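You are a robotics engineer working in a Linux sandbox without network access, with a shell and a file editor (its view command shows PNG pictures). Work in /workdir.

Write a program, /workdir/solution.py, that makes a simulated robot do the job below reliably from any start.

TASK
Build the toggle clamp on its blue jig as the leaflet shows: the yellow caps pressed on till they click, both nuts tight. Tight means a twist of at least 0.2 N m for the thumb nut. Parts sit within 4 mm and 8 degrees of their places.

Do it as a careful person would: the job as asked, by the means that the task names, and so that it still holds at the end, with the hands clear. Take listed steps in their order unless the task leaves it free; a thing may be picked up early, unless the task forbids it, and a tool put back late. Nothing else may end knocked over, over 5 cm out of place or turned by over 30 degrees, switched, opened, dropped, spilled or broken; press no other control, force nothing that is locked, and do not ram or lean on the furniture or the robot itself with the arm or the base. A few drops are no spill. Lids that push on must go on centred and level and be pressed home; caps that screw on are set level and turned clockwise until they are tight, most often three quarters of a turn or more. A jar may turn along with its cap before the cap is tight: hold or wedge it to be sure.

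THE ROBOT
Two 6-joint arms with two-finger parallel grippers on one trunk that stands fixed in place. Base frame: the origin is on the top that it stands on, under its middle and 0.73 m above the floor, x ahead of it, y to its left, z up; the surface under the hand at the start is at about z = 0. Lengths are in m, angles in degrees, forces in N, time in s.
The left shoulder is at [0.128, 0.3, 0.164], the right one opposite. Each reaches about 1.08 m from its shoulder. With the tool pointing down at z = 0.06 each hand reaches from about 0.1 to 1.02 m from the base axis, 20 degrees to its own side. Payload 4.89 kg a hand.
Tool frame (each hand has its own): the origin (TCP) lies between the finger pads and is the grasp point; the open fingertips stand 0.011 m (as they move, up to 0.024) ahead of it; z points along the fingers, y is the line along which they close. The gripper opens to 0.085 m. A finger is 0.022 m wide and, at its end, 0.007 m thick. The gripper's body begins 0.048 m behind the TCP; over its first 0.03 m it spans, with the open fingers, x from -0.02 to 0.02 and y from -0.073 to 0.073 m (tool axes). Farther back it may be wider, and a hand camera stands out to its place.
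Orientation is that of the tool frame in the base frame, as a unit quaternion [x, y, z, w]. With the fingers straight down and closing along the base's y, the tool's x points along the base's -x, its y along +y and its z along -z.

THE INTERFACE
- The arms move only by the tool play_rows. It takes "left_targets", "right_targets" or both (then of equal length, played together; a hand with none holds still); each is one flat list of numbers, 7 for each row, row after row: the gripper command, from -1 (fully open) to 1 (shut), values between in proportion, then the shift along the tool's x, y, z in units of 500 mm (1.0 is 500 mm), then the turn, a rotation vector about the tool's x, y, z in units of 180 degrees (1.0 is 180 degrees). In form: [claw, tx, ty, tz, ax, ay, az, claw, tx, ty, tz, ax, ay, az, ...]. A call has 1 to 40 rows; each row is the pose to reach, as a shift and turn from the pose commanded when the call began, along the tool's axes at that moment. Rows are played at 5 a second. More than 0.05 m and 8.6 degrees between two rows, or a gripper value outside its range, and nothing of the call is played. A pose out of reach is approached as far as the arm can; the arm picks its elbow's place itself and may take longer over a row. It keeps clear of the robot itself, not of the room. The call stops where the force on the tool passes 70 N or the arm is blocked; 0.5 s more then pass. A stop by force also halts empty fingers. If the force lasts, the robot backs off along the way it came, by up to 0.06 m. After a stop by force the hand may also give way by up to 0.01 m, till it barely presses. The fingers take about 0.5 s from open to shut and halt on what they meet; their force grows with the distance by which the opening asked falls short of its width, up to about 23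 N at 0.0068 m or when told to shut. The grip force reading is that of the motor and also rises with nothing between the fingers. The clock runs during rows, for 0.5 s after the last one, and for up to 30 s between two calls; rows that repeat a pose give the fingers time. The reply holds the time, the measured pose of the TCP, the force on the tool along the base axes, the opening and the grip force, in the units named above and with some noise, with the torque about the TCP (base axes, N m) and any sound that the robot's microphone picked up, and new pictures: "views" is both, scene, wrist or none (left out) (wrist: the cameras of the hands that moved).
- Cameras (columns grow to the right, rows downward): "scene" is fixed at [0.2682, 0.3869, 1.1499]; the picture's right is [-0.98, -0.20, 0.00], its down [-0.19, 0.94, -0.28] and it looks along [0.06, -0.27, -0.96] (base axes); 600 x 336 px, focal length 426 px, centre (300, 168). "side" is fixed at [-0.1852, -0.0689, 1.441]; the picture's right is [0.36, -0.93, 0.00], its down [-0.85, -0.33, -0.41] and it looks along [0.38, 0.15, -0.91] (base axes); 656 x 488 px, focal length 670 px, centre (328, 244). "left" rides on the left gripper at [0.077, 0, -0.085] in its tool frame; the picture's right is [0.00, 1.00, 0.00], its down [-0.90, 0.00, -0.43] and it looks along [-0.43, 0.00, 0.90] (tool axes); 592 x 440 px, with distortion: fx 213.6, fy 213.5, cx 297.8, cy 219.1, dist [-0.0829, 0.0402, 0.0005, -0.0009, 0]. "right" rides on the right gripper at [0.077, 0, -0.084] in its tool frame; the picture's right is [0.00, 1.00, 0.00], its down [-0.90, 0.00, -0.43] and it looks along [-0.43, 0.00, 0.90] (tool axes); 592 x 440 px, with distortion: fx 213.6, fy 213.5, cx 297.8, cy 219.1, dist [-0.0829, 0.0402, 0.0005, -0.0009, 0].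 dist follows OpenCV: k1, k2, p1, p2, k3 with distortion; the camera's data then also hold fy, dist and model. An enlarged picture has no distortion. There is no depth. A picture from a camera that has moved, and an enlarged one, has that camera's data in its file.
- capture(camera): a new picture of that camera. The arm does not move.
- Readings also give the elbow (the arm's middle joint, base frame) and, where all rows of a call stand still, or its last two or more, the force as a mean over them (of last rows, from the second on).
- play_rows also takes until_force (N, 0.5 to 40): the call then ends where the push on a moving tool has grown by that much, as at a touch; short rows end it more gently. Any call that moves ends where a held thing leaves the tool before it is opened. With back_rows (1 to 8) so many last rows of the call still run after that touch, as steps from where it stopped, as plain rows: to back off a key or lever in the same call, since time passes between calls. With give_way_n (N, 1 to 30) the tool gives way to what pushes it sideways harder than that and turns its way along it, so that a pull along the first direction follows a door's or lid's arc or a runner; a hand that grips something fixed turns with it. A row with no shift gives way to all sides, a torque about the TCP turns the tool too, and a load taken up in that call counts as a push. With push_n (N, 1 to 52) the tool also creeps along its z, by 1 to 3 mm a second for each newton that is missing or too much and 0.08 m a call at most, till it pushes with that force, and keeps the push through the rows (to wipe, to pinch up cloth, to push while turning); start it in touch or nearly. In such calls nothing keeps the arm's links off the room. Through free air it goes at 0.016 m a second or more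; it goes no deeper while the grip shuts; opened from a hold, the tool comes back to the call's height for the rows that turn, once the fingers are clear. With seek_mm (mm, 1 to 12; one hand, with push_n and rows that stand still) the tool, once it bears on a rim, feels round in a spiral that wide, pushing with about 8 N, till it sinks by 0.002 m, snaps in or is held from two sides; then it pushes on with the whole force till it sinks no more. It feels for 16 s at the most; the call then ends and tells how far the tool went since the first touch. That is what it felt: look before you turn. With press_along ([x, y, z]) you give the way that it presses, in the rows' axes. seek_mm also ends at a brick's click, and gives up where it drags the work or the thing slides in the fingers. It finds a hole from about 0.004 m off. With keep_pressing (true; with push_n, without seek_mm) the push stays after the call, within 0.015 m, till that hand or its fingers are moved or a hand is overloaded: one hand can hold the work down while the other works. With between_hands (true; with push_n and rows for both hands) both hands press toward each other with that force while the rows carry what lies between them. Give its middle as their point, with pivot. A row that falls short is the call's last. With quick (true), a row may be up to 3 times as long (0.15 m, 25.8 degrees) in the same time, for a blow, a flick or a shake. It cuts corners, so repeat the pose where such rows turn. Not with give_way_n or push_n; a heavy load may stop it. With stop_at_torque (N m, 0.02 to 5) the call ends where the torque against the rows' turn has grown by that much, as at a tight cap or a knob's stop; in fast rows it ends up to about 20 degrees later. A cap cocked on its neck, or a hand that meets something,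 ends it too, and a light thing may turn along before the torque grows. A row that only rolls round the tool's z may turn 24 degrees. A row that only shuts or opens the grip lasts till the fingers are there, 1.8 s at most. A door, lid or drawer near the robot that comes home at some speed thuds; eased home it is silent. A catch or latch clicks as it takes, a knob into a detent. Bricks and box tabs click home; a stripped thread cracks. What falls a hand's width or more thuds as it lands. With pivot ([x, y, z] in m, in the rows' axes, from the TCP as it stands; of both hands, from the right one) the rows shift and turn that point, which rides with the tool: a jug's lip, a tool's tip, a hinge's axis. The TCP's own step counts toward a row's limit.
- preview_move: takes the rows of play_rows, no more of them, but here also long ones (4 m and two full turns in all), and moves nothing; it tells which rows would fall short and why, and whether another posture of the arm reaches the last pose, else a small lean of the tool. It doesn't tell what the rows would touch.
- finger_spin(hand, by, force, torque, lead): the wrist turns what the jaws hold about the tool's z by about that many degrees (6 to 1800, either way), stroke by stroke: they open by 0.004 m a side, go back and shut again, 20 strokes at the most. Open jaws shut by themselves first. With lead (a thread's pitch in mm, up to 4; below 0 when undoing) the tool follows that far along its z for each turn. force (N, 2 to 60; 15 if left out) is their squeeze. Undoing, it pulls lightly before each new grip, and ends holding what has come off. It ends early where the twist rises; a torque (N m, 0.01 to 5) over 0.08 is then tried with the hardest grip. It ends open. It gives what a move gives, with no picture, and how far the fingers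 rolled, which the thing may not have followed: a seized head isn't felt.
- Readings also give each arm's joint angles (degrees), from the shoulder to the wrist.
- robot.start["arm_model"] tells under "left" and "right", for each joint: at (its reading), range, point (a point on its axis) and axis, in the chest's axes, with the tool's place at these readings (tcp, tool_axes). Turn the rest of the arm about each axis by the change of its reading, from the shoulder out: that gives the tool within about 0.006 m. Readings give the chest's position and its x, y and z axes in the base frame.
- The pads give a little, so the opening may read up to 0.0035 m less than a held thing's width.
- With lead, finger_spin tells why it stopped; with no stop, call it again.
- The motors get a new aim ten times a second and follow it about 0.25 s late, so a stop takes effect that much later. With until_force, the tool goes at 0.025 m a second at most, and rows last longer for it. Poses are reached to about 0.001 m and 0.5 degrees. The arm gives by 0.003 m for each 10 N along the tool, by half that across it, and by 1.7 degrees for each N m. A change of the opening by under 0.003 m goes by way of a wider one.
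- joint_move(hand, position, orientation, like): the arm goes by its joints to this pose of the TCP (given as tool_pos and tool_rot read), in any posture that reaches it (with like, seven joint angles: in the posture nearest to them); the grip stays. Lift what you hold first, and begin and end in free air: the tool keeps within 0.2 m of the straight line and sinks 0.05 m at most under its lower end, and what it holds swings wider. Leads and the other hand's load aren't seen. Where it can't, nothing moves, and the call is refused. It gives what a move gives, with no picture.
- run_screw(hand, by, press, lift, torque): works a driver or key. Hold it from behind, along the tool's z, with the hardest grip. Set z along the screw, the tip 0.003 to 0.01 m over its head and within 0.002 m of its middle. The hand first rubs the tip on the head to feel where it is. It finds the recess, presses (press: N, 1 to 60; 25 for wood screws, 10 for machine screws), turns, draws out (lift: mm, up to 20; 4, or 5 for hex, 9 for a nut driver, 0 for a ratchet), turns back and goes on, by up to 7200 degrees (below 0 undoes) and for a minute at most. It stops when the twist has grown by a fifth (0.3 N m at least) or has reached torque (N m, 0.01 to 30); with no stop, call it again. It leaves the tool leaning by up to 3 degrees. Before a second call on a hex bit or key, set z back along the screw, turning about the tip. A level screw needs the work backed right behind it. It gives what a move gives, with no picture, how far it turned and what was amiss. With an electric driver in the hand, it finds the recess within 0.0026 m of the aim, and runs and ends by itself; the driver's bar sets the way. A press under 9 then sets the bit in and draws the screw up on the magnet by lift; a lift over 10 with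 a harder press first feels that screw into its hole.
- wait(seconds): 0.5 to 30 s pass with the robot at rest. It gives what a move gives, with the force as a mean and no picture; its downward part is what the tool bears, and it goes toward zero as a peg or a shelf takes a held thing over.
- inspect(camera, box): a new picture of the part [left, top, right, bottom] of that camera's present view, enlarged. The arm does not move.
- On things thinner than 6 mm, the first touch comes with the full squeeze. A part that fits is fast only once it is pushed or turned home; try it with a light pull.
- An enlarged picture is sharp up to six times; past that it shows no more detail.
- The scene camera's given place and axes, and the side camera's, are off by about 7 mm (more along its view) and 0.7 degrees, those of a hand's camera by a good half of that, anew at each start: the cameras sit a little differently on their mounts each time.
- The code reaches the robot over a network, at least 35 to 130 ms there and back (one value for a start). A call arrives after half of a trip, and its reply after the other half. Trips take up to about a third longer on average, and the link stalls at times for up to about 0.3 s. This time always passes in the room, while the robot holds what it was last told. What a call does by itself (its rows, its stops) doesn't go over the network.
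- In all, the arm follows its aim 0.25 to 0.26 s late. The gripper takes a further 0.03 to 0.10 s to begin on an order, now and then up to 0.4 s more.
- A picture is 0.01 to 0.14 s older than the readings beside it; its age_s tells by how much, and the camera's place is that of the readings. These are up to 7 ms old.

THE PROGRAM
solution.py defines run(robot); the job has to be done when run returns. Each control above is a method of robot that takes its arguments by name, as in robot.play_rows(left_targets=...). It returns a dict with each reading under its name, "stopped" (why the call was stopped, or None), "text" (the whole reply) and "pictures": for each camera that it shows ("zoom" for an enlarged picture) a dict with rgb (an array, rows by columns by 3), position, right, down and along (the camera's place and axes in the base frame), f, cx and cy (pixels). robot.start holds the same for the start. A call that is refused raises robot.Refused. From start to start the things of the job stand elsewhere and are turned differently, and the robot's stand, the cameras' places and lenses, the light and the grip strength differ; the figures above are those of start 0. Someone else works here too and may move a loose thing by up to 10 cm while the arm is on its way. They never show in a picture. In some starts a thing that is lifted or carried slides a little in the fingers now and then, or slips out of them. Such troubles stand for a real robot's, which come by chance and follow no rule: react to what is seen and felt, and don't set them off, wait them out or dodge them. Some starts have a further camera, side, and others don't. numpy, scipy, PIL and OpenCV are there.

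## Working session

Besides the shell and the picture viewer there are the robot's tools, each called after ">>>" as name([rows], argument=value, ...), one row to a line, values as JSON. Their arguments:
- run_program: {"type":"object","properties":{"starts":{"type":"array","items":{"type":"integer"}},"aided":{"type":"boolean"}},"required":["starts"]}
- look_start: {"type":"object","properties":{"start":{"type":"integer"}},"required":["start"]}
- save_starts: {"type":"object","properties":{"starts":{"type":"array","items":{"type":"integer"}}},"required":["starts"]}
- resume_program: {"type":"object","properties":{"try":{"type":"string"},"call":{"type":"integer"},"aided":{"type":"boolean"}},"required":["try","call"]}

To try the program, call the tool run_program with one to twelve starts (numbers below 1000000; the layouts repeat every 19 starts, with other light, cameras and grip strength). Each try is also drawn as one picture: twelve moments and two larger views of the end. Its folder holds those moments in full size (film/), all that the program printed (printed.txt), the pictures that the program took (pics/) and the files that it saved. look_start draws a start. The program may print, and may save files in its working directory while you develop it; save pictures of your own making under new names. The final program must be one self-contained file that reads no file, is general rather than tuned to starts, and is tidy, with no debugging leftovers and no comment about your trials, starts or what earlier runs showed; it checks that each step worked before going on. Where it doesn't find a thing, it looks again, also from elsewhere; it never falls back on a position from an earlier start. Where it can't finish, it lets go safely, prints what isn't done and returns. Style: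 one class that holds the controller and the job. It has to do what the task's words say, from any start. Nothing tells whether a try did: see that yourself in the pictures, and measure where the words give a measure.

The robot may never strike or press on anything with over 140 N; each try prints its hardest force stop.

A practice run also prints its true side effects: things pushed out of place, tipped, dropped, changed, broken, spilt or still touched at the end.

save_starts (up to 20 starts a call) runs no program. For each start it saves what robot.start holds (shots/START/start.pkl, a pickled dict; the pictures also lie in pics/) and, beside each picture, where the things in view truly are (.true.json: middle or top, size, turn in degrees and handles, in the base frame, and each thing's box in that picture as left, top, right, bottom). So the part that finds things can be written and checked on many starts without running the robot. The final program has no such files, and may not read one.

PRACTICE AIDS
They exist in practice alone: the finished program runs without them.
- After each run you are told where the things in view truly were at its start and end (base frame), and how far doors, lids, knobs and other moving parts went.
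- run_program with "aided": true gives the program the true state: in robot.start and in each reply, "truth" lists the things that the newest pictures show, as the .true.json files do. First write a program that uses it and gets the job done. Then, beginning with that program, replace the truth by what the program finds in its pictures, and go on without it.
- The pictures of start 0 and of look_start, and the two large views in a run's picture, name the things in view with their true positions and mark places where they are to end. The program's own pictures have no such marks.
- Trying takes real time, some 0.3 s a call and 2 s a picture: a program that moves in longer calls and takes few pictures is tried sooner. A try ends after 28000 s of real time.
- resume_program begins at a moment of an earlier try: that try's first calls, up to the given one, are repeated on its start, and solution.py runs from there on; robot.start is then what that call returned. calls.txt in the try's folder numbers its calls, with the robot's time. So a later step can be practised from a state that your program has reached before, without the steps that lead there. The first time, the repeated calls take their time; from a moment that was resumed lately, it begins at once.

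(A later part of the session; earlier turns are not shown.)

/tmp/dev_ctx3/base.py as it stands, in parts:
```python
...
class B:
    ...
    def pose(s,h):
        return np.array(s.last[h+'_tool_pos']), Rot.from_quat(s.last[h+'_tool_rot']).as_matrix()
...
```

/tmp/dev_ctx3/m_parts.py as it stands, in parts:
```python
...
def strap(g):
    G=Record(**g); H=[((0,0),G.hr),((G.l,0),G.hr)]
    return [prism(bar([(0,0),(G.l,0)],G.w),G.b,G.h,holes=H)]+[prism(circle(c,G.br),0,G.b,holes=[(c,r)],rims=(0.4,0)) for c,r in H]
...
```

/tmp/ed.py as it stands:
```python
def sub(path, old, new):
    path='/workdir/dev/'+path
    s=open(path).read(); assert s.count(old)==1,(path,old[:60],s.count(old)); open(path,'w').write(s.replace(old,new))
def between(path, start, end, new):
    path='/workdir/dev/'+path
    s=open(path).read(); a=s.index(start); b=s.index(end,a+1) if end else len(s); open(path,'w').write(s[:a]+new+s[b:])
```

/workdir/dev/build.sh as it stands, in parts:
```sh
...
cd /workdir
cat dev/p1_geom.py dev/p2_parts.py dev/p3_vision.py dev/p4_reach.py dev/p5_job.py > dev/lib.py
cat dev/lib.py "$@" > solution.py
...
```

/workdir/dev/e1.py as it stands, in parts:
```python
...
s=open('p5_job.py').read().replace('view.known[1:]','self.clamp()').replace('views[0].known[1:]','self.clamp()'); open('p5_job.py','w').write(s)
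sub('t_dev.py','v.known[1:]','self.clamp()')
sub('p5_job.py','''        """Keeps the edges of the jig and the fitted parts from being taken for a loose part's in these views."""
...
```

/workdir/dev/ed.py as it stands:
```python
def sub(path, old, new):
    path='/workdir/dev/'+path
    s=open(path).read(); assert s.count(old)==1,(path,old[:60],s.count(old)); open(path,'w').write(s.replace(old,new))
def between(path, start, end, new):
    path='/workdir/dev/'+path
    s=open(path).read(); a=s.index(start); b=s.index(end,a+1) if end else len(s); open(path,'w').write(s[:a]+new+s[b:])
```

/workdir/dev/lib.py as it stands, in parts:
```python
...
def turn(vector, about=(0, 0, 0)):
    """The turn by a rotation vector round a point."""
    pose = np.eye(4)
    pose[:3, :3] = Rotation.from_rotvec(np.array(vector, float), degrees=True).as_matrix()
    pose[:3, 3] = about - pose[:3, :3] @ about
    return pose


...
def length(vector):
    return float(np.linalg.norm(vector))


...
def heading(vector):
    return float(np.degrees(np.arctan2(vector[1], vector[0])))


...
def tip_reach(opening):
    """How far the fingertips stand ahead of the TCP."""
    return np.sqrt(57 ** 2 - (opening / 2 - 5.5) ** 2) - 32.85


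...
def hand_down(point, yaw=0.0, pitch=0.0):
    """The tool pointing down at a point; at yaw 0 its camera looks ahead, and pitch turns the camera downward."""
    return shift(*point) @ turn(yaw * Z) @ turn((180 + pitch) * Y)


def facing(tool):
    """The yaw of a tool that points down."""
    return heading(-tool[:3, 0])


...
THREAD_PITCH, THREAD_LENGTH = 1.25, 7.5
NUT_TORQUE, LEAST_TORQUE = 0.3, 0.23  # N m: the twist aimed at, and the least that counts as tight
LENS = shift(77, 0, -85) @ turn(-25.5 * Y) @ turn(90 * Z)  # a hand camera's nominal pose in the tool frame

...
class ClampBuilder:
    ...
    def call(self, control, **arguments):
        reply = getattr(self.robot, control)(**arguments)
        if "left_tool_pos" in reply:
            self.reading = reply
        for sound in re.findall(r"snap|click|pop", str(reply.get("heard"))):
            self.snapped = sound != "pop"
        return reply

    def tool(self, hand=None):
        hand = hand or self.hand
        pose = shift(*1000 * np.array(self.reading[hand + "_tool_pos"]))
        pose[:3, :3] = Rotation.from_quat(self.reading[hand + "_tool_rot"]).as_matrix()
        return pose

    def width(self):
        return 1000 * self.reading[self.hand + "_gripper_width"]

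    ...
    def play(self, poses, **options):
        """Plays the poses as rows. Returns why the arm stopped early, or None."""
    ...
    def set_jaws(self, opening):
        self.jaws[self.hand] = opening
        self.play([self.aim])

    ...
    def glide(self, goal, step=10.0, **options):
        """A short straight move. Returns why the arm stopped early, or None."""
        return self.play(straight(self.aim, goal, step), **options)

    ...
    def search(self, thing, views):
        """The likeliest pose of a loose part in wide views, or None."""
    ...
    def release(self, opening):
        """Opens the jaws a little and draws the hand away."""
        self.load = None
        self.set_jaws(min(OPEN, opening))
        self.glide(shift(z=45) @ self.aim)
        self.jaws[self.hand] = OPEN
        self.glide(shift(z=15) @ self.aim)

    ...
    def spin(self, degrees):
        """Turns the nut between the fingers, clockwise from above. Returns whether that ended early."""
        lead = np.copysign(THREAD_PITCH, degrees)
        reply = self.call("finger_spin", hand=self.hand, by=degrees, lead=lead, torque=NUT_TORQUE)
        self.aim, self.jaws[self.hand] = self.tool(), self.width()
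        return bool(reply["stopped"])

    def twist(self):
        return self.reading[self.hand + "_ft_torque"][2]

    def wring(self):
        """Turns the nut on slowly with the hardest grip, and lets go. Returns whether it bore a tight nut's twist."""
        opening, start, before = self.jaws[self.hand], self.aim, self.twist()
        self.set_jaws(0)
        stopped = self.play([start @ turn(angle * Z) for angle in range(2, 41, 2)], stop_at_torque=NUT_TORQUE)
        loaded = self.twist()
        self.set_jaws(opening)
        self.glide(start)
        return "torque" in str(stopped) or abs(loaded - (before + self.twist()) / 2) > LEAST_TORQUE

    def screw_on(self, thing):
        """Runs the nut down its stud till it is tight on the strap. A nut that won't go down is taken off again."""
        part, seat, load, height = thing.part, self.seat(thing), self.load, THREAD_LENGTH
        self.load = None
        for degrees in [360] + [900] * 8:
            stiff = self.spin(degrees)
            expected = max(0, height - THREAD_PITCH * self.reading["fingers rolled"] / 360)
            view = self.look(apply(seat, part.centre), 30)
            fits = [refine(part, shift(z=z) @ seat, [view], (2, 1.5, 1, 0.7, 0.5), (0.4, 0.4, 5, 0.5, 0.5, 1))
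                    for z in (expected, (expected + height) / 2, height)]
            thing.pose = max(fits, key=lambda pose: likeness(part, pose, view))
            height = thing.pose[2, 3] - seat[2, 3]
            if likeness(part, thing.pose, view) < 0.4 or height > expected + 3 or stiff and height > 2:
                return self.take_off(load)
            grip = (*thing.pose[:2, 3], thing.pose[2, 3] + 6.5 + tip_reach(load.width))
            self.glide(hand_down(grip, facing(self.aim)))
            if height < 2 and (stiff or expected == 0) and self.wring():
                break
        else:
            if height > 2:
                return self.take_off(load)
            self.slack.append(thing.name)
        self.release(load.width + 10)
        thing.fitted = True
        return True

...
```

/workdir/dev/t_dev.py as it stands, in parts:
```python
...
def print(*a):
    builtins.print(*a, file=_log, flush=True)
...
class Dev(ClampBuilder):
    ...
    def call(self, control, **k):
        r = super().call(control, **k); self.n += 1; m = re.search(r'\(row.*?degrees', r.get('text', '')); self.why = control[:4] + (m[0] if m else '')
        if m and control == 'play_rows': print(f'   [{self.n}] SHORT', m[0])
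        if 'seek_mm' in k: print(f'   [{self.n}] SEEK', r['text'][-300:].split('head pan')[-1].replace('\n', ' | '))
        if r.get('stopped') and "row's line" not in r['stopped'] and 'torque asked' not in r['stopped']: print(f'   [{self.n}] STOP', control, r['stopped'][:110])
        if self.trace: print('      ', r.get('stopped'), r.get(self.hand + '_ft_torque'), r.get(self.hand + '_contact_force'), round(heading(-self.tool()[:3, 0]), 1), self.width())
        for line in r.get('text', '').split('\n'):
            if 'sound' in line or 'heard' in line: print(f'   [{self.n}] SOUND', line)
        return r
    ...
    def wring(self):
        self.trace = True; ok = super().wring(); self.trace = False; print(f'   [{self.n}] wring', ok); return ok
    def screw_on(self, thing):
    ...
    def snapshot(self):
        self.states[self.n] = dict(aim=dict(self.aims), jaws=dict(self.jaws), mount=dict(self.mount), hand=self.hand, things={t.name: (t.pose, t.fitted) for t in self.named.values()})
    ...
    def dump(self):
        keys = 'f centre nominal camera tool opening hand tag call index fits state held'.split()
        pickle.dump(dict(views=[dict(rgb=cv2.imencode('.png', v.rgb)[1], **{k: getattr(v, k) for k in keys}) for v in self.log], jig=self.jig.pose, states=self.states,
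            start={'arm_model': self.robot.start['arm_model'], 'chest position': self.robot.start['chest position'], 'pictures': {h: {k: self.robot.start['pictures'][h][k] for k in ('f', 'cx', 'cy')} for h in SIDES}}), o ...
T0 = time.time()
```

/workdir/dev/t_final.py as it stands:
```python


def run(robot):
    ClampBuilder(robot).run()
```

```bash
cd /workdir; for s in 77 76; do echo "=== $s"; sed -n '/== left nut/,$p' runs/029_start$s/log.txt | grep -av " fit v\| load v\|grasp\|insert" | sed 's/stopped in row \([0-9]*\).*measured one/STOP\1/' | cut -c1-420; done
```

```text
=== 77
[210] t=328.2 real=482 == left nut
   [226] spin 360 False 360.0 [313.6  99.6  92.6] w 37.9
   [227] spin 900 False 900.0 [313.7 100.2  89.3] w 37.6
[{'name': 'thumb nut', 'centre': [0.314, 0.1, 0.069], 'size': [0.026, 0.024, 0.014], 'yaw': 79.0, 'tilt': 0, 'foot_top_z': [0.062, 0.076]}]
gentle None 600.0 -164.0 89.30000000000001
gentle the twist at the wrist rose to the torque asked for 260.0 -95.0 88.6
height -0.16824694075704372
shut:-0.02/25.7/-95 3:0.00/25.7/-98 6:0.09/25.7/-101 9:0.07/25.7/-104 12:0.06/25.7/-107 15:0.11/25.7/-110 18:0.22/25.7/-113 21:0.25/25.7/-116 24:0.21/25.7/-118 27:0.26/25.7/-119 30:0.24/25.7/-119 33:0.16/25.7/-119 36:0.16/25.3/-120 39:0.13/25.3/-120 open -120.0
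shut:0.01/25.2/-120 3:0.10/25.2/-120 6:0.08/24.9/-120 9:0.08/24.9/-120 12:0.18/24.3/-120 15:0.29/24.3/-121 18:0.34/24.3/-123 21:0.33/24.6/-125 24:0.41/24.6/-127 27:0.49/24.6/-129 open -129.0
shut:0.07/25.7/-129 3:0.22/25.7/-129 6:0.16/25.7/-129 9:0.20/25.7/-129 12:0.11/25.1/-129 15:0.10/24.8/-129 18:0.01/24.8/-129 21:0.17/24.6/-129 24:0.29/24.6/-130 27:0.37/24.9/-130 30:0.34/25.2/-131 33:0.32/25.2/-131 36:0.32/25.7/-131 39:0.25/25.7/-131 open -131.0
shut:0.03/25.5/-131 3:0.30/25.5/-132 6:0.23/25.5/-132 9:0.20/25.5/-132 12:0.20/25.4/-132 15:0.13/25.4/-132 18:0.09/24.9/-132 21:0.06/24.9/-132 24:0.28/24.3/-132 27:0.31/24.3/-132 30:0.39/24.8/-133 33:0.31/25.4/-133 36:0.31/25.4/-133 39:0.28/25.6/-133 open -134.0
[-0.06, 0.02, 0.0, 0.0, -0.01, -0.01, -0.02, -0.02, 0.01, 0.0]
[0.01, -0.02, 0.02, 0.0, 0.01, 0.01, 0.0, -0.02, 0.04, 0.0]
[0.0, 0.0, -0.01, 0.01, 0.01, -0.01, 0.04, 0.01, -0.01, 0.0]
[331] t=634.1 real=1284 == right nut
   [349] spin 360 False 360.0 [312.5  25.2  93.1] w 38.3
   [350] spin 900 False 900.0 [312.5  25.5  88.8] w 38.3
[{'name': 'thumb nut', 'centre': [0.313, 0.025, 0.069], 'size': [0.026, 0.024, 0.014], 'yaw': 152.0, 'tilt': 0, 'foot_top_z': [0.062, 0.076]}]
gentle None 600.0 -89.0 90.5
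gentle the twist at the wrist rose to the torque asked for 273.0 -29.0 89.5
height 0.03560134099679857
   [357] spin 900 True 11.0 [312.7  24.7  88.6] w 38.3
the twist at the wrist rose to the torque asked for -44.0
       None [0.0, 0.0, 0.01] [-0.9, -0.6, 1.3] 53.1 25.3
   [361] STOP play_rows STOP3
       STOP3 [0.01, 0.02, -0.12] [0.5, -0.5, 1.3] 51.7 25.3
       None [0.0, -0.04, 0.04] [0.0, 0.3, 0.0] 52.0 38.5
       None [0.0, 0.0, -0.04] [-0.5, 0.1, 0.6] 53.4 38.5
   [363] wring True
after wring -44.0
shut:0.02/25.3/-44 3:0.28/25.3/-45 6:0.24/25.9/-45 9:0.23/25.9/-46 12:0.11/25.9/-46 15:0.16/25.9/-46 18:0.12/25.1/-46 21:0.05/25.1/-46 24:0.01/25.0/-46 27:0.16/24.5/-46 30:0.32/24.5/-46 33:0.33/24.7/-48 36:0.42/24.7/-50 39:0.38/24.7/-51 open -51.0
shut:0.15/25.0/-51 3:0.38/25.0/-52 6:0.28/25.6/-52 9:0.31/25.6/-52 12:0.32/25.5/-53 15:0.27/25.5/-53 18:0.23/25.5/-53 21:0.12/25.5/-53 24:0.07/25.1/-53 27:0.05/25.1/-53 30:0.00/24.7/-53 33:0.12/24.4/-53 36:0.26/24.4/-53 39:0.42/24.6/-54 open -54.0
[0.0, -0.04, -0.03, -0.03, -0.02, -0.01, 0.02, 0.0, 0.01, 0.01]
[0.05, 0.02, 0.01, 0.02, -0.01, -0.01, -0.01, 0.01, -0.01, -0.04]
[0.01, -0.02, -0.02, -0.04, 0.04, -0.02, -0.01, 0.0, 0.0, 0.0]
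The clamp is built: both caps clicked, both nuts are tight.
end 433 923.7 1900 cpu 75
=== 76
[267] t=444.1 real=704 == left nut
   [283] spin 360 False 360.0 [312.6 100.2  92.5] w 37.8
   [284] spin 900 False 900.0 [313.8  99.6  88.8] w 37.8
[{'name': 'thumb nut', 'centre': [0.313, 0.099, 0.069], 'size': [0.026, 0.024, 0.014], 'yaw': -77.0, 'tilt': 0, 'foot_top_z': [0.062, 0.076]}]
gentle None 600.0 43.0 89.5
gentle the twist at the wrist rose to the torque asked for 301.0 96.0 88.3
height -0.024831164141950524
shut:0.00/25.2/96 3:0.06/25.2/93 6:0.05/25.2/90 9:0.14/25.2/87 12:0.12/25.2/86 15:0.07/25.9/85 18:0.09/25.9/85 21:0.07/25.9/85 24:0.09/25.9/85 27:0.08/25.3/85 30:0.00/25.3/85 33:-0.03/24.8/85 36:0.00/24.3/85 39:0.08/24.3/85 open 85.0
shut:-0.02/24.3/85 3:0.08/24.3/84 6:0.10/24.3/82 9:0.14/24.3/80 12:0.17/24.8/78 15:0.16/24.8/77 18:0.17/25.1/77 21:0.13/25.1/76 24:0.10/25.7/76 27:0.08/25.7/76 30:0.08/25.7/76 33:0.13/25.7/76 36:0.05/25.3/76 39:0.02/25.3/76 open 76.0
shut:-0.01/25.0/76 3:-0.05/25.0/76 6:-0.02/25.0/76 9:0.05/24.3/76 12:0.11/24.3/76 15:0.20/24.9/76 18:0.13/25.6/75 21:0.19/25.6/75 24:0.11/25.8/75 27:0.09/25.8/75 30:0.11/25.8/75 33:0.09/25.8/75 36:0.02/25.1/75 39:0.03/25.1/75 open 75.0
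shut:0.00/24.9/75 3:-0.02/24.9/75 6:0.03/24.8/75 9:-0.05/24.8/75 12:0.15/24.4/75 15:0.19/24.8/75 18:0.22/24.8/74 21:0.13/25.2/74 24:0.12/25.2/74 27:0.14/25.5/74 30:0.13/25.5/74 33:0.08/25.5/74 36:0.08/25.5/74 39:0.07/25.2/74 open 74.0
[-0.01, -0.03, -0.02, 0.01, -0.02, 0.01, 0.01, 0.0, -0.01, 0.0]
[0.01, -0.02, 0.0, -0.04, -0.04, 0.04, -0.01, -0.01, 0.02, -0.04]
[0.04, -0.02, -0.04, 0.01, 0.01, -0.04, 0.02, -0.01, 0.0, 0.03]
[392] t=760.2 real=1537 == right nut
   [408] spin 360 False 360.0 [312.6  24.9  89.6] w 38.3
   [409] spin 900 False 900.0 [312.3  24.8  85.2] w 37.8
[{'name': 'thumb nut', 'centre': [0.313, 0.025, 0.069], 'size': [0.026, 0.024, 0.014], 'yaw': 141.0, 'tilt': 0, 'foot_top_z': [0.062, 0.076]}]
gentle None 600.0 -99.0 90.30000000000001
gentle the twist at the wrist rose to the torque asked for 301.0 -41.0 90.2
height -0.45296686244543594
   [416] spin 900 True 654.0 [313.1  24.3  86.5] w 38.8
the twist at the wrist rose to the torque asked for -69.0
       None [0.0, 0.07, 0.05] [-0.6, -0.2, 0.9] -71.6 24.8
       None [-0.03, 0.0, 0.2] [0.5, -0.7, -0.4] -111.3 24.8
       None [0.0, -0.01, 0.01] [0.5, 0.5, -0.5] -111.8 39.300000000000004
       None [0.0, 0.02, -0.02] [-0.1, 0.6, 0.3] -71.4 39.300000000000004
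   [422] wring False
after wring -70.0
shut:0.05/24.3/-70 3:0.14/24.7/-70 6:0.16/25.3/-70 9:0.12/25.3/-71 12:0.12/25.5/-71 15:0.14/25.5/-71 18:0.09/25.5/-71 21:0.10/25.5/-71 24:0.05/25.2/-71 27:0.04/25.2/-71 30:0.02/24.8/-71 33:-0.05/24.6/-71 36:0.12/24.6/-71 39:0.22/24.8/-71 open -71.0
shut:0.02/24.5/-71 3:0.22/24.7/-71 6:0.14/24.7/-72 9:0.17/25.0/-72 12:0.14/25.0/-72 15:0.10/25.5/-72 18:0.13/25.5/-72 21:0.02/25.5/-72 24:0.04/25.5/-72 27:0.00/25.2/-72 30:0.04/25.2/-72 33:-0.03/24.7/-72 36:0.05/24.4/-72 39:0.21/24.4/-72 open -72.0
[0.02, -0.03, -0.02, -0.02, 0.04, -0.03, 0.0, 0.0, -0.03, -0.02]
[0.0, 0.01, 0.03, 0.0, -0.03, 0.0, -0.01, -0.01, -0.04, -0.02]
[-0.01, 0.01, 0.02, 0.02, 0.0, -0.01, 0.0, 0.01, 0.0, 0.0]
The clamp is built: both caps clicked, both nuts are tight.
end 492 1096.4 2288 cpu 103
```

```bash
cd /workdir; grep -ah -B1 "wring " runs/02[2-7]_start*/log.txt | grep -a "None \[" | wc -l; for d in runs/02[2347]_start*; do python3 - $d <<'E'
import sys,re,numpy as np
L=open(sys.argv[1]+'/log.txt',errors='ignore').read().split('\n'); v=[]
for i,l in enumerate(L):
    if '] wring' in l:
        for k in (1,2):
            m=re.search(r'None \[\S+ \S+ (\S+)\]',L[i-k])
            if m: v.append(float(m[1]))
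print(sys.argv[1][-2:],f'{np.mean(v):.3f}',len(v),end=' | ')
E
done; cd dev; python3 - <<'E'
from ed import *
f='p5_job.py'
sub(f,'''NUT_TORQUE, LEAST_TORQUE = 0.3, 0.23  # N m: the twist aimed at, and the least that counts as tight
''','''SPIN_TORQUE, FIRM_TORQUE, TIGHT_TORQUE = 0.4, 0.34, 0.2  # N m: where spinning ends, what is aimed at, what is asked
''')
sub(f,'torque=NUT_TORQUE)\n        self.aim, self.jaws','torque=SPIN_TORQUE)\n        self.aim, self.jaws')
between(f,'    def twist(self):','    def screw_on(','''    def wring(self):
        """Turns the nut on in steps with the hardest grip, and lets go. Returns the most twist that it bore at rest.

        What the fingers can pass on rises and falls as they slide over the knurl, so the steps span more than a notch.
        """
        opening, start, most = self.jaws[self.hand], self.aim, 0.0
        self.set_jaws(0)
        for angle in range(3, 46, 3):
            stopped = self.play([start @ turn(angle * Z)])
            most = max(most, self.reading[self.hand + "_ft_torque"][2])
            if stopped or most > FIRM_TORQUE:
                break
        self.set_jaws(opening)
        self.glide(start)
        return most

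''')
sub(f,'''        """Runs the nut down its stud till it is tight on the strap. A nut that won't go down is taken off again."""
''','''        """Runs the nut down its stud till it is tight on the strap. A nut that won't go down is taken off again.

        Fingers that slip short of a firm twist still move the nut on a little with each stroke, so they get more rounds.
        """
''')
sub(f,'''        self.load = None
        for degrees in [360]''','''        self.load, twists = None, []
        for degrees in [360]''')
sub(f,'''            if height < 2 and (stiff or expected == 0) and self.wring():
                break
''','''            if height < 2 and (stiff or expected == 0):
                twists.append(self.wring())
                if twists[-1] > (FIRM_TORQUE if len(twists) < 3 else TIGHT_TORQUE):
                    break
''')
sub('t_dev.py',"""        self.trace = True; ok = super().wring(); self.trace = False; print(f'   [{self.n}] wring', ok); return ok""",
"""        self.trace = []; ok = super().wring(); print(f'   [{self.n}] wring', ok, 'grip', self.grip, ' '.join(self.trace)); self.trace = False; return ok
    def twist(self): return self.reading[self.hand + '_ft_torque'][2]""")
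sub('t_dev.py',"""        if self.trace: print('      ', r.get('stopped'), r.get(self.hand + '_ft_torque'), r.get(self.hand + '_contact_force'), round(heading(-self.tool()[:3, 0]), 1), self.width())""",
"""        if self.trace is not False:
            if not self.trace: self.grip = r[self.hand + '_finger_force']
            self.trace.append(f'{100 * self.twist():.0f}')""")
E
cat > t_wr3.py <<'E'
class Probe(Dev):
    def nut(self):
        r = self.robot.inspect(camera=self.hand, box=[200, 150, 400, 300]); T = r['truth']; T = T['things'] if isinstance(T, dict) else T
        T = [t for t in T if 'nut' in t['name'] and length(1000 * np.array(t['centre'][:2]) - self.tool()[:2, 3]) < 10]
        return T[0]['yaw'] if T else -999
    def spin(self, degrees):
        if not self.touched:
            r = self.call('finger_spin', hand=self.hand, by=degrees, lead=1.25, torque=0.06); self.aim = self.tool(); self.jaws[self.hand] = self.width()
            if not r['stopped']: return False
            self.touched = True; print('gentle', r['fingers rolled'], 'yaw', self.nut()); rolled = r['fingers rolled']
            ok = super().spin(max(6, degrees - rolled)); self.reading['fingers rolled'] += rolled
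        else: ok = super().spin(degrees)
        print('      yaw', self.nut()); return ok
    def wring(self):
        ok = super().wring(); print('      yaw', self.nut()); return ok
    def screw_on(self, thing):
        self.touched = False; ok = super().screw_on(thing)
        if ok and thing.name == 'right nut':
            self.jaws[self.hand] = 38; self.glide(hand_down((*thing.pose[:2, 3], thing.pose[2, 3] + 6.5 + tip_reach(26)), facing(self.aim)), 5)
            for _ in range(2):
                r = self.call('finger_spin', hand=self.hand, by=900, torque=3); self.aim = self.tool(); self.jaws[self.hand] = self.width(); print('hard', r['stopped'], r['fingers rolled'], 'yaw', self.nut())
            self.wring(); self.release(36)
        return ok
def run(robot):
    b = Probe(robot)
    try: b.run()
    except Exception:
        import traceback; print(traceback.format_exc()); raise
    finally: b.snapshot(); print('end', b.n, b.reading['clock'], round(time.time() - T0), 'cpu', round(time.process_time())); b.dump()
E
cd ..; dev/build.sh dev/t_dev.py dev/t_wr3.py; awk '{ if (length($0) > 120) print FNR": "$0 }' dev/lib.py; grep -n "twist()" dev/lib.py
```

```text
55
38 0.008 4 | 39 0.002 4 | 47 0.003 4 | 48 0.013 4 | 52 0.015 4 | 53 -0.004 8 | 40 0.000 4 | 41 0.010 4 | 42 -0.017 4 | 45 -0.010 4 | 55 0.007 6 | 56 -0.025 4 | 62 0.003 4 | 63 -0.007 4 | 65 0.005 6 | 68 0.007 4 | 69 0.003 4 | 70 0.010 4 | 53 -0.018 4 | 73 -0.007 6 | 76 -0.000 16 | 77 0.015 4 | 1610:         Fingers that slip short of a firm twist still move the nut on a little with each stroke, so they get more rounds.
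```

```bash
cd /workdir/dev; python3 - <<'E'
from ed import *
sub('p5_job.py',"Fingers that slip short of a firm twist still move the nut on a little with each stroke, so they get more rounds.","Fingers that slip short of a firm twist still move the nut a little with each stroke, so they get more rounds.")
E
cd ..; dev/build.sh dev/t_dev.py dev/t_wr3.py; awk '{ if (length($0) > 120) print FNR": "$0 }' dev/lib.py
```

```text
(no output)
```

>>> run_program(starts=[77,76,73,53], aided=true)

```text
start 77: the program ran to its end; ended at 898 s after 326 calls; force stops 0; side effects: none; picture: runs/030_start77/film.png
truly, at the start (base frame, m): clamp foot middle [0.179, 0.134, 0.028], turned -60.0 degrees; clamp arm middle [0.322, 0.387, 0.025], turned -128.0 degrees; short link middle [0.303, 0.26, 0.025], turned -148.0 degrees; clamp handle middle [0.533, -0.25, 0.017], turned -95.0 degrees; cover strap middle [0.393, -0.18, 0.018], turned -90.0 degrees; pivot cap middle [0.437, -0.203, 0.016], turned -7.0 degrees; pivot cap middle [0.48, 0.035, 0.016], turned -38.0 degrees; thumb nut middle [0.501, -0.094, 0.018], turned -91.0 degrees; thumb nut middle [0.331, -0.32, 0.009], turned -109.0 degrees; toggle clamp leaflet middle [0.648, 0.398, 0.133], turned -90.0 degrees
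truly, at the end (base frame, m): clamp foot middle [0.298, 0.063, 0.047], turned -91.0 degrees; clamp arm middle [0.35, 0.137, 0.045], turned -90.0 degrees; short link middle [0.334, 0.032, 0.045], turned -90.0 degrees; clamp handle middle [0.387, 0.015, 0.047], turned -91.0 degrees; cover strap middle [0.313, 0.063, 0.05], turned -91.0 degrees; pivot cap middle [0.343, 0.078, 0.059], turned 16.0 degrees; pivot cap middle [0.354, 0.038, 0.059], turned -47.0 degrees; thumb nut middle [0.313, 0.1, 0.066], turned -117.0 degrees; thumb nut middle [0.313, 0.025, 0.066], turned 15.0 degrees

start 76: the program ran to its end; ended at 1328 s after 465 calls; force stops 0; side effects: none; picture: runs/030_start76/film.png
truly, at the start (base frame, m): clamp foot middle [0.297, 0.333, 0.032], turned -127.0 degrees; clamp arm middle [0.548, 0.133, 0.023], turned 4.0 degrees; short link middle [0.186, 0.391, 0.015], turned -58.0 degrees; clamp handle middle [0.425, -0.276, 0.017], turned 178.0 degrees; cover strap middle [0.553, 0.015, 0.014], turned -134.0 degrees; pivot cap middle [0.22, 0.167, 0.016], turned -20.0 degrees; pivot cap middle [0.169, 0.097, 0.006], turned 34.0 degrees; thumb nut middle [0.235, -0.194, 0.017], turned -79.0 degrees; thumb nut middle [0.42, -0.169, 0.017], turned 70.0 degrees; toggle clamp leaflet middle [0.649, 0.43, 0.133], turned -91.0 degrees; clamp jig middle [0.35, 0.07, 0.025], turned -90.0 degrees; toggle clamp kit board middle [0.373, 0.07, 0.006], turned -90.0 degrees
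truly, at the end (base frame, m): clamp foot middle [0.299, 0.063, 0.047], turned -91.0 degrees; clamp arm middle [0.35, 0.137, 0.045], turned -90.0 degrees; short link middle [0.334, 0.031, 0.045], turned -91.0 degrees; clamp handle middle [0.387, 0.015, 0.047], turned -91.0 degrees; cover strap middle [0.313, 0.063, 0.05], turned -91.0 degrees; pivot cap middle [0.355, 0.038, 0.059], turned -49.0 degrees; pivot cap middle [0.344, 0.078, 0.059], turned 3.0 degrees; thumb nut middle [0.313, 0.025, 0.066], turned -69.0 degrees; thumb nut middle [0.314, 0.1, 0.066], turned 78.0 degrees

start 73: the program ran to its end; ended at 1513 s after 543 calls; force stops 0; side effects: none; picture: runs/030_start73/film.png
truly, at the start (base frame, m): clamp foot middle [0.215, 0.349, 0.032], turned 13.0 degrees; clamp arm middle [0.424, 0.347, 0.025], turned -96.0 degrees; short link middle [0.334, 0.362, 0.023], turned -6.0 degrees; clamp handle middle [0.481, -0.382, 0.017], turned 139.0 degrees; cover strap middle [0.294, -0.395, 0.014], turned -139.0 degrees; pivot cap middle [0.082, -0.175, 0.006], turned 66.0 degrees; pivot cap middle [0.579, -0.057, 0.006], turned 44.0 degrees; thumb nut middle [0.203, -0.336, 0.009], turned 38.0 degrees; thumb nut middle [0.184, -0.262, 0.007], turned -54.0 degrees; toggle clamp leaflet middle [0.645, 0.31, 0.133], turned -90.0 degrees
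truly, at the end (base frame, m): clamp foot middle [0.298, -0.038, 0.047], turned -90.0 degrees; clamp arm middle [0.349, 0.037, 0.045], turned -90.0 degrees; short link middle [0.334, -0.069, 0.045], turned -91.0 degrees; clamp handle middle [0.387, -0.085, 0.047], turned -90.0 degrees; cover strap middle [0.313, -0.038, 0.05], turned 89.0 degrees; pivot cap middle [0.343, -0.023, 0.059], turned 146.0 degrees; pivot cap middle [0.354, -0.063, 0.059], turned 35.0 degrees; thumb nut middle [0.313, -0.001, 0.066], turned 48.0 degrees; thumb nut middle [0.312, -0.076, 0.066], turned -43.0 degrees

start 53: the program ran to its end; ended at 1467 s after 468 calls; force stops 0; side effects: none; picture: runs/030_start53/film.png
truly, at the start (base frame, m): clamp foot middle [0.233, 0.364, 0.03], turned 6.0 degrees; clamp arm middle [0.301, 0.225, 0.025], turned -8.0 degrees; short link middle [0.521, 0.039, 0.025], turned 96.0 degrees; clamp handle middle [0.383, -0.282, 0.017], turned -165.0 degrees; cover strap middle [0.177, -0.251, 0.008], turned 50.0 degrees; pivot cap middle [0.215, -0.007, 0.016], turned 1.0 degrees; pivot cap middle [0.543, -0.105, 0.008], turned -92.0 degrees; thumb nut middle [0.337, -0.378, 0.017], turned 96.0 degrees; thumb nut middle [0.229, -0.369, 0.017], turned -1.0 degrees; toggle clamp leaflet middle [0.645, 0.31, 0.133], turned -90.0 degrees; toggle clamp kit board middle [0.373, -0.03, 0.006], turned -90.0 degrees; clamp jig middle [0.35, -0.03, 0.025], turned -90.0 degrees
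truly, at the end (base frame, m): clamp foot middle [0.299, -0.038, 0.047], turned -91.0 degrees; clamp arm middle [0.35, 0.037, 0.045], turned -90.0 degrees; short link middle [0.334, -0.069, 0.045], turned -90.0 degrees; clamp handle middle [0.387, -0.085, 0.047], turned -91.0 degrees; cover strap middle [0.313, -0.038, 0.05], turned -91.0 degrees; pivot cap middle [0.344, -0.022, 0.059], turned 0.0 degrees; pivot cap middle [0.355, -0.062, 0.059], turned 36.0 degrees; thumb nut middle [0.315, -0.001, 0.066], turned 141.0 degrees; thumb nut middle [0.313, -0.076, 0.066], turned -12.0 degrees
```

```bash
cd /workdir; for s in 77 76 73 53; do echo "=== $s"; sed -n '/== left nut/,$p' runs/030_start$s/log.txt | grep -av " fit v\| load v\|grasp\|insert\|SEEK\|sank" | sed 's/stopped in row \([0-9]*\).*measured one/STOP\1/; s/\[[ 0-9.-]*\] w .*//' | tr -s ' ' | tr '\n' '|' | sed 's/| yaw/ yaw/g' | tr '|' '\n' | cut -c1-160; done
```

```text
=== 77
[228] t=350.7 real=511 == left nut
gentle 853.0 yaw -80.0
 [251] spin 47.0 True 35.0  yaw -116.0
 [257] wring 0.41 grip 38.6 -1 41 2 1 yaw -116.0
 [260] screwed left nut True [ 0.03 -0.39 -0.15]
[260] t=541.5 real=1008 == right nut
gentle 240.0 yaw 53.0
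 [290] spin 660.0 True 58.0  yaw 23.0
 [297] wring 0.49 grip 37.2 3 34 49 -1 -1 yaw 22.0
 [300] screwed right nut True [-0.09 -0.33 -0.03]
hard None 900.0 yaw 17.0
hard None 900.0 yaw 15.0
 [312] wring 0.43 grip 38.2 -3 19 11 5 10 29 43 -2 -4 yaw 15.0
The clamp is built: both caps clicked, both nuts are tight.
end 317 897.9 1630 cpu 76
=== 76
[219] t=371.5 real=547 == left nut
 [261] wring 0.28 grip 22.1 1 8 9 7 9 14 17 22 22 28 26 23 21 13 15 10 3 -2 yaw 84.0
gentle 0.0 yaw 84.0
 [263] spin 900.0 False 900.0  yaw 81.0
 [283] wring 0.26 grip 21.6 3 21 21 17 14 10 3 4 0 -4 11 11 26 25 18 17 -3 1 yaw 80.0
 [284] STOP finger_spin it turns too hard, or the strokes slip, at about 0.36 N m
 [284] spin 900 True 653.0  yaw 78.0
 [304] wring 0.24 grip 21.3 0 15 11 7 10 4 2 0 10 20 24 21 17 14 14 9 -1 1 yaw 78.0
 [307] screwed left nut True [0.25 0.65 0.54]
[307] t=749.8 real=1458 == right nut
 NOT AS HELD [-2.05 -0.01 19.09] 0.6239673314164389
 [331] PUT DOWN right nut [ 313.4 -150.3 17. ] y-0.0 t0.0
gentle 890.0 yaw -37.0
 [354] spin 10.0 False 10.0  yaw -47.0
 [357] STOP finger_spin it turns too hard, or the strokes slip, at about 0.34 N m
 [357] spin 900 True 209.0  yaw -60.0
 [377] wring 0.24 grip 22.4 9 24 22 18 12 15 3 6 4 -3 -1 14 23 18 22 16 0 -1 yaw -62.0
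 [378] STOP finger_spin it turns too hard, or the strokes slip, at about 0.31 N m
 [378] spin 900 True 550.0  yaw -64.0
 [398] wring 0.25 grip 21.8 0 17 9 6 5 -1 -5 6 15 25 18 18 13 11 10 9 0 -2 yaw -65.0
 [399] spin 900 False 900.0  yaw -67.0
 [419] wring 0.26 grip 22.1 1 21 14 16 12 8 3 2 4 19 25 20 26 19 16 16 1 3 yaw -68.0
 [422] screwed right nut True [ 0.23 0.44 -0.45]
hard None 499.0 yaw -68.0
hard None 539.0 yaw -69.0
 [443] wring 0.27 grip 21.3 -2 -8 16 25 25 19 12 16 15 14 6 8 -3 -3 9 27 0 -2 yaw -69.0
The clamp is built: both caps clicked, both nuts are tight.
end 448 1328.4 2584 cpu 91
=== 73
[280] t=553.6 real=842 == left nut
 [301] PUT DOWN left nut [ 282.9 -339.8 17. ] y-60.1 t0.0
gentle 854.0 yaw 76.0
 [324] spin 46.0 False 46.0  yaw 55.0
 [344] wring 0.21 grip 22.4 -3 4 4 -6 8 21 21 14 10 19 15 10 12 4 1 -6 -1 3 yaw 54.0
 [345] spin 900 False 900.0  yaw 51.0
 [365] wring 0.26 grip 22.4 -1 6 1 7 -2 11 22 26 22 20 19 6 12 11 11 0 -2 2 yaw 50.0
 [366] spin 900 False 800.0  yaw 49.0
 [386] wring 0.28 grip 22.1 3 3 -1 5 16 26 28 17 10 15 13 15 10 10 7 7 2 -3 yaw 49.0
 [389] screwed left nut True [-0.1 -0.05 -0.21]
[389] t=976.7 real=1713 == right nut
 [413] PUT DOWN right nut [ 282.9 -249.8 17. ] y179.8 t0.0
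 [455] wring 0.26 grip 23.4 -3 1 7 9 8 10 10 12 14 17 16 24 26 23 19 21 -3 -1 yaw -37.0
gentle 0.0 yaw -37.0
 [457] spin 900.0 True 436.0  yaw -39.0
 [477] wring 0.25 grip 23.6 3 21 23 19 14 12 10 5 4 1 -3 7 25 24 21 19 -3 1 yaw -40.0
 [478] spin 900 False 760.0  yaw -42.0
 [498] wring 0.26 grip 23.4 3 26 21 20 18 18 14 8 5 2 -2 -3 0 -5 -2 -6 0 0 yaw -42.0
 [501] screwed right nut True [-0.31 -0.52 0.9 ]
hard None 629.0 yaw -43.0
 [504] STOP finger_spin it turns too hard, or the strokes slip, at about 0.35 N m
hard it turns too hard, or the strokes slip, at about 0.35 N m 430.0 yaw -43.0
 [522] wring 0.27 grip 23.1 3 15 11 14 8 7 2 -3 4 18 27 24 22 18 15 11 -2 -2 yaw -43.0
The clamp is built: both caps clicked, both nuts are tight.
end 527 1512.9 2790 cpu 232
=== 53
[239] t=510.7 real=786 == left nut
gentle 861.0 yaw 174.0
 [262] spin 39.0 False 39.0  yaw 149.0
 [282] wring 0.29 grip 26.4 4 15 14 8 8 7 -5 6 17 27 29 24 18 14 17 13 -1 -2 yaw 148.0
 [283] spin 900 False 640.0  yaw 144.0
 [303] wring 0.3 grip 26.7 1 30 28 25 21 16 19 12 13 10 -3 0 2 -11 -11 -9 1 -1 yaw 144.0
 [304] spin 900 False 872.0  yaw 141.0
 [324] wring 0.32 grip 27.1 -3 6 4 -2 3 12 32 25 25 22 18 20 8 8 4 1 3 -3 yaw 141.0
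 [327] screwed left nut True [ 0.22 -0.67 1.3 ]
[327] t=888.2 real=1676 == right nut
gentle 856.0 yaw 19.0
 [353] spin 44.0 False 44.0  yaw 4.0
 [356] STOP finger_spin it turns too hard, or the strokes slip, at about 0.35 N m
 [356] spin 900 True 339.0  yaw -3.0
 [376] wring 0.28 grip 26.7 -2 19 15 12 12 3 -2 2 19 25 28 24 22 17 16 4 0 0 yaw -4.0
 [377] spin 900 False 900.0  yaw -6.0
 [397] wring 0.32 grip 26.2 3 22 19 19 12 10 7 3 -2 7 19 32 27 23 17 17 0 -3 yaw -7.0
 [398] spin 900 False 900.0  yaw -9.0
 [418] wring 0.29 grip 26.3 8 27 19 21 20 12 9 6 0 0 2 19 26 29 23 22 1 -1 yaw -10.0
 [421] screwed right nut True [-0.05 -0.5 0.88]
hard None 900.0 yaw -10.0
hard None 900.0 yaw -11.0
 [442] wring 0.32 grip 26.6 0 26 32 25 21 14 16 14 10 5 -2 -5 10 21 30 24 -1 -1 yaw -12.0
The clamp is built: both caps clicked, both nuts are tight.
end 450 1467.2 2785 cpu 207
```

```bash
cd /workdir && cat dev/build.sh && dev/build.sh dev/t_final.py && wc solution.py && python -c "import ast;ast.parse(open('solution.py').read())" && ls dev runs 2>/dev/null | head -80
```

```text
#!/bin/sh
cd /workdir
cat dev/p1_geom.py dev/p2_parts.py dev/p3_vision.py dev/p4_reach.py dev/p5_job.py > dev/lib.py
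cat dev/lib.py "$@" > solution.py
python3 -c "import ast;ast.parse(open('/workdir/solution.py').read())"
 1715 11294 91271 solution.py
dev:
base.py
build.sh
e1.py
ed.py
lg
lg2
lib.py
m_jig.py
m_jig2.py
m_parts.py
measure.py
mkstate.py
mont.py
msh.py
o_bench.py
o_cal.py
o_cand.py
o_cmp.py
o_det.py
o_det2.py
o_e.py
o_eq.py
o_fix.py
o_h.py
o_map.py
o_mask.py
o_mc.py
o_near.py
o_np.py
o_nut.py
o_plan.py
o_r.py
o_refit.py
o_replay.py
o_rests.py
o_right.py
o_self.py
o_w.py
o_x.py
o_y.py
o_z.py
odd
off.py
p1_geom.py
p2_parts.py
p3_vision.py
p4_reach.py
p5_job.py
t_a.py
t_b.py
t_dev.py
t_drop.py
t_final.py
t_full.py
t_prev.py
t_res.py
t_state.py
t_survey.py
t_torque.py
t_wr.py
t_wr2.py
t_wr3.py
util.py
v.py

runs:
002_start0
003_start0
004_start1
005_start4
006_start1
007_start1
008_start0
008_start12
009_start1
009_start2
009_start3
009_start4
009_start5
```

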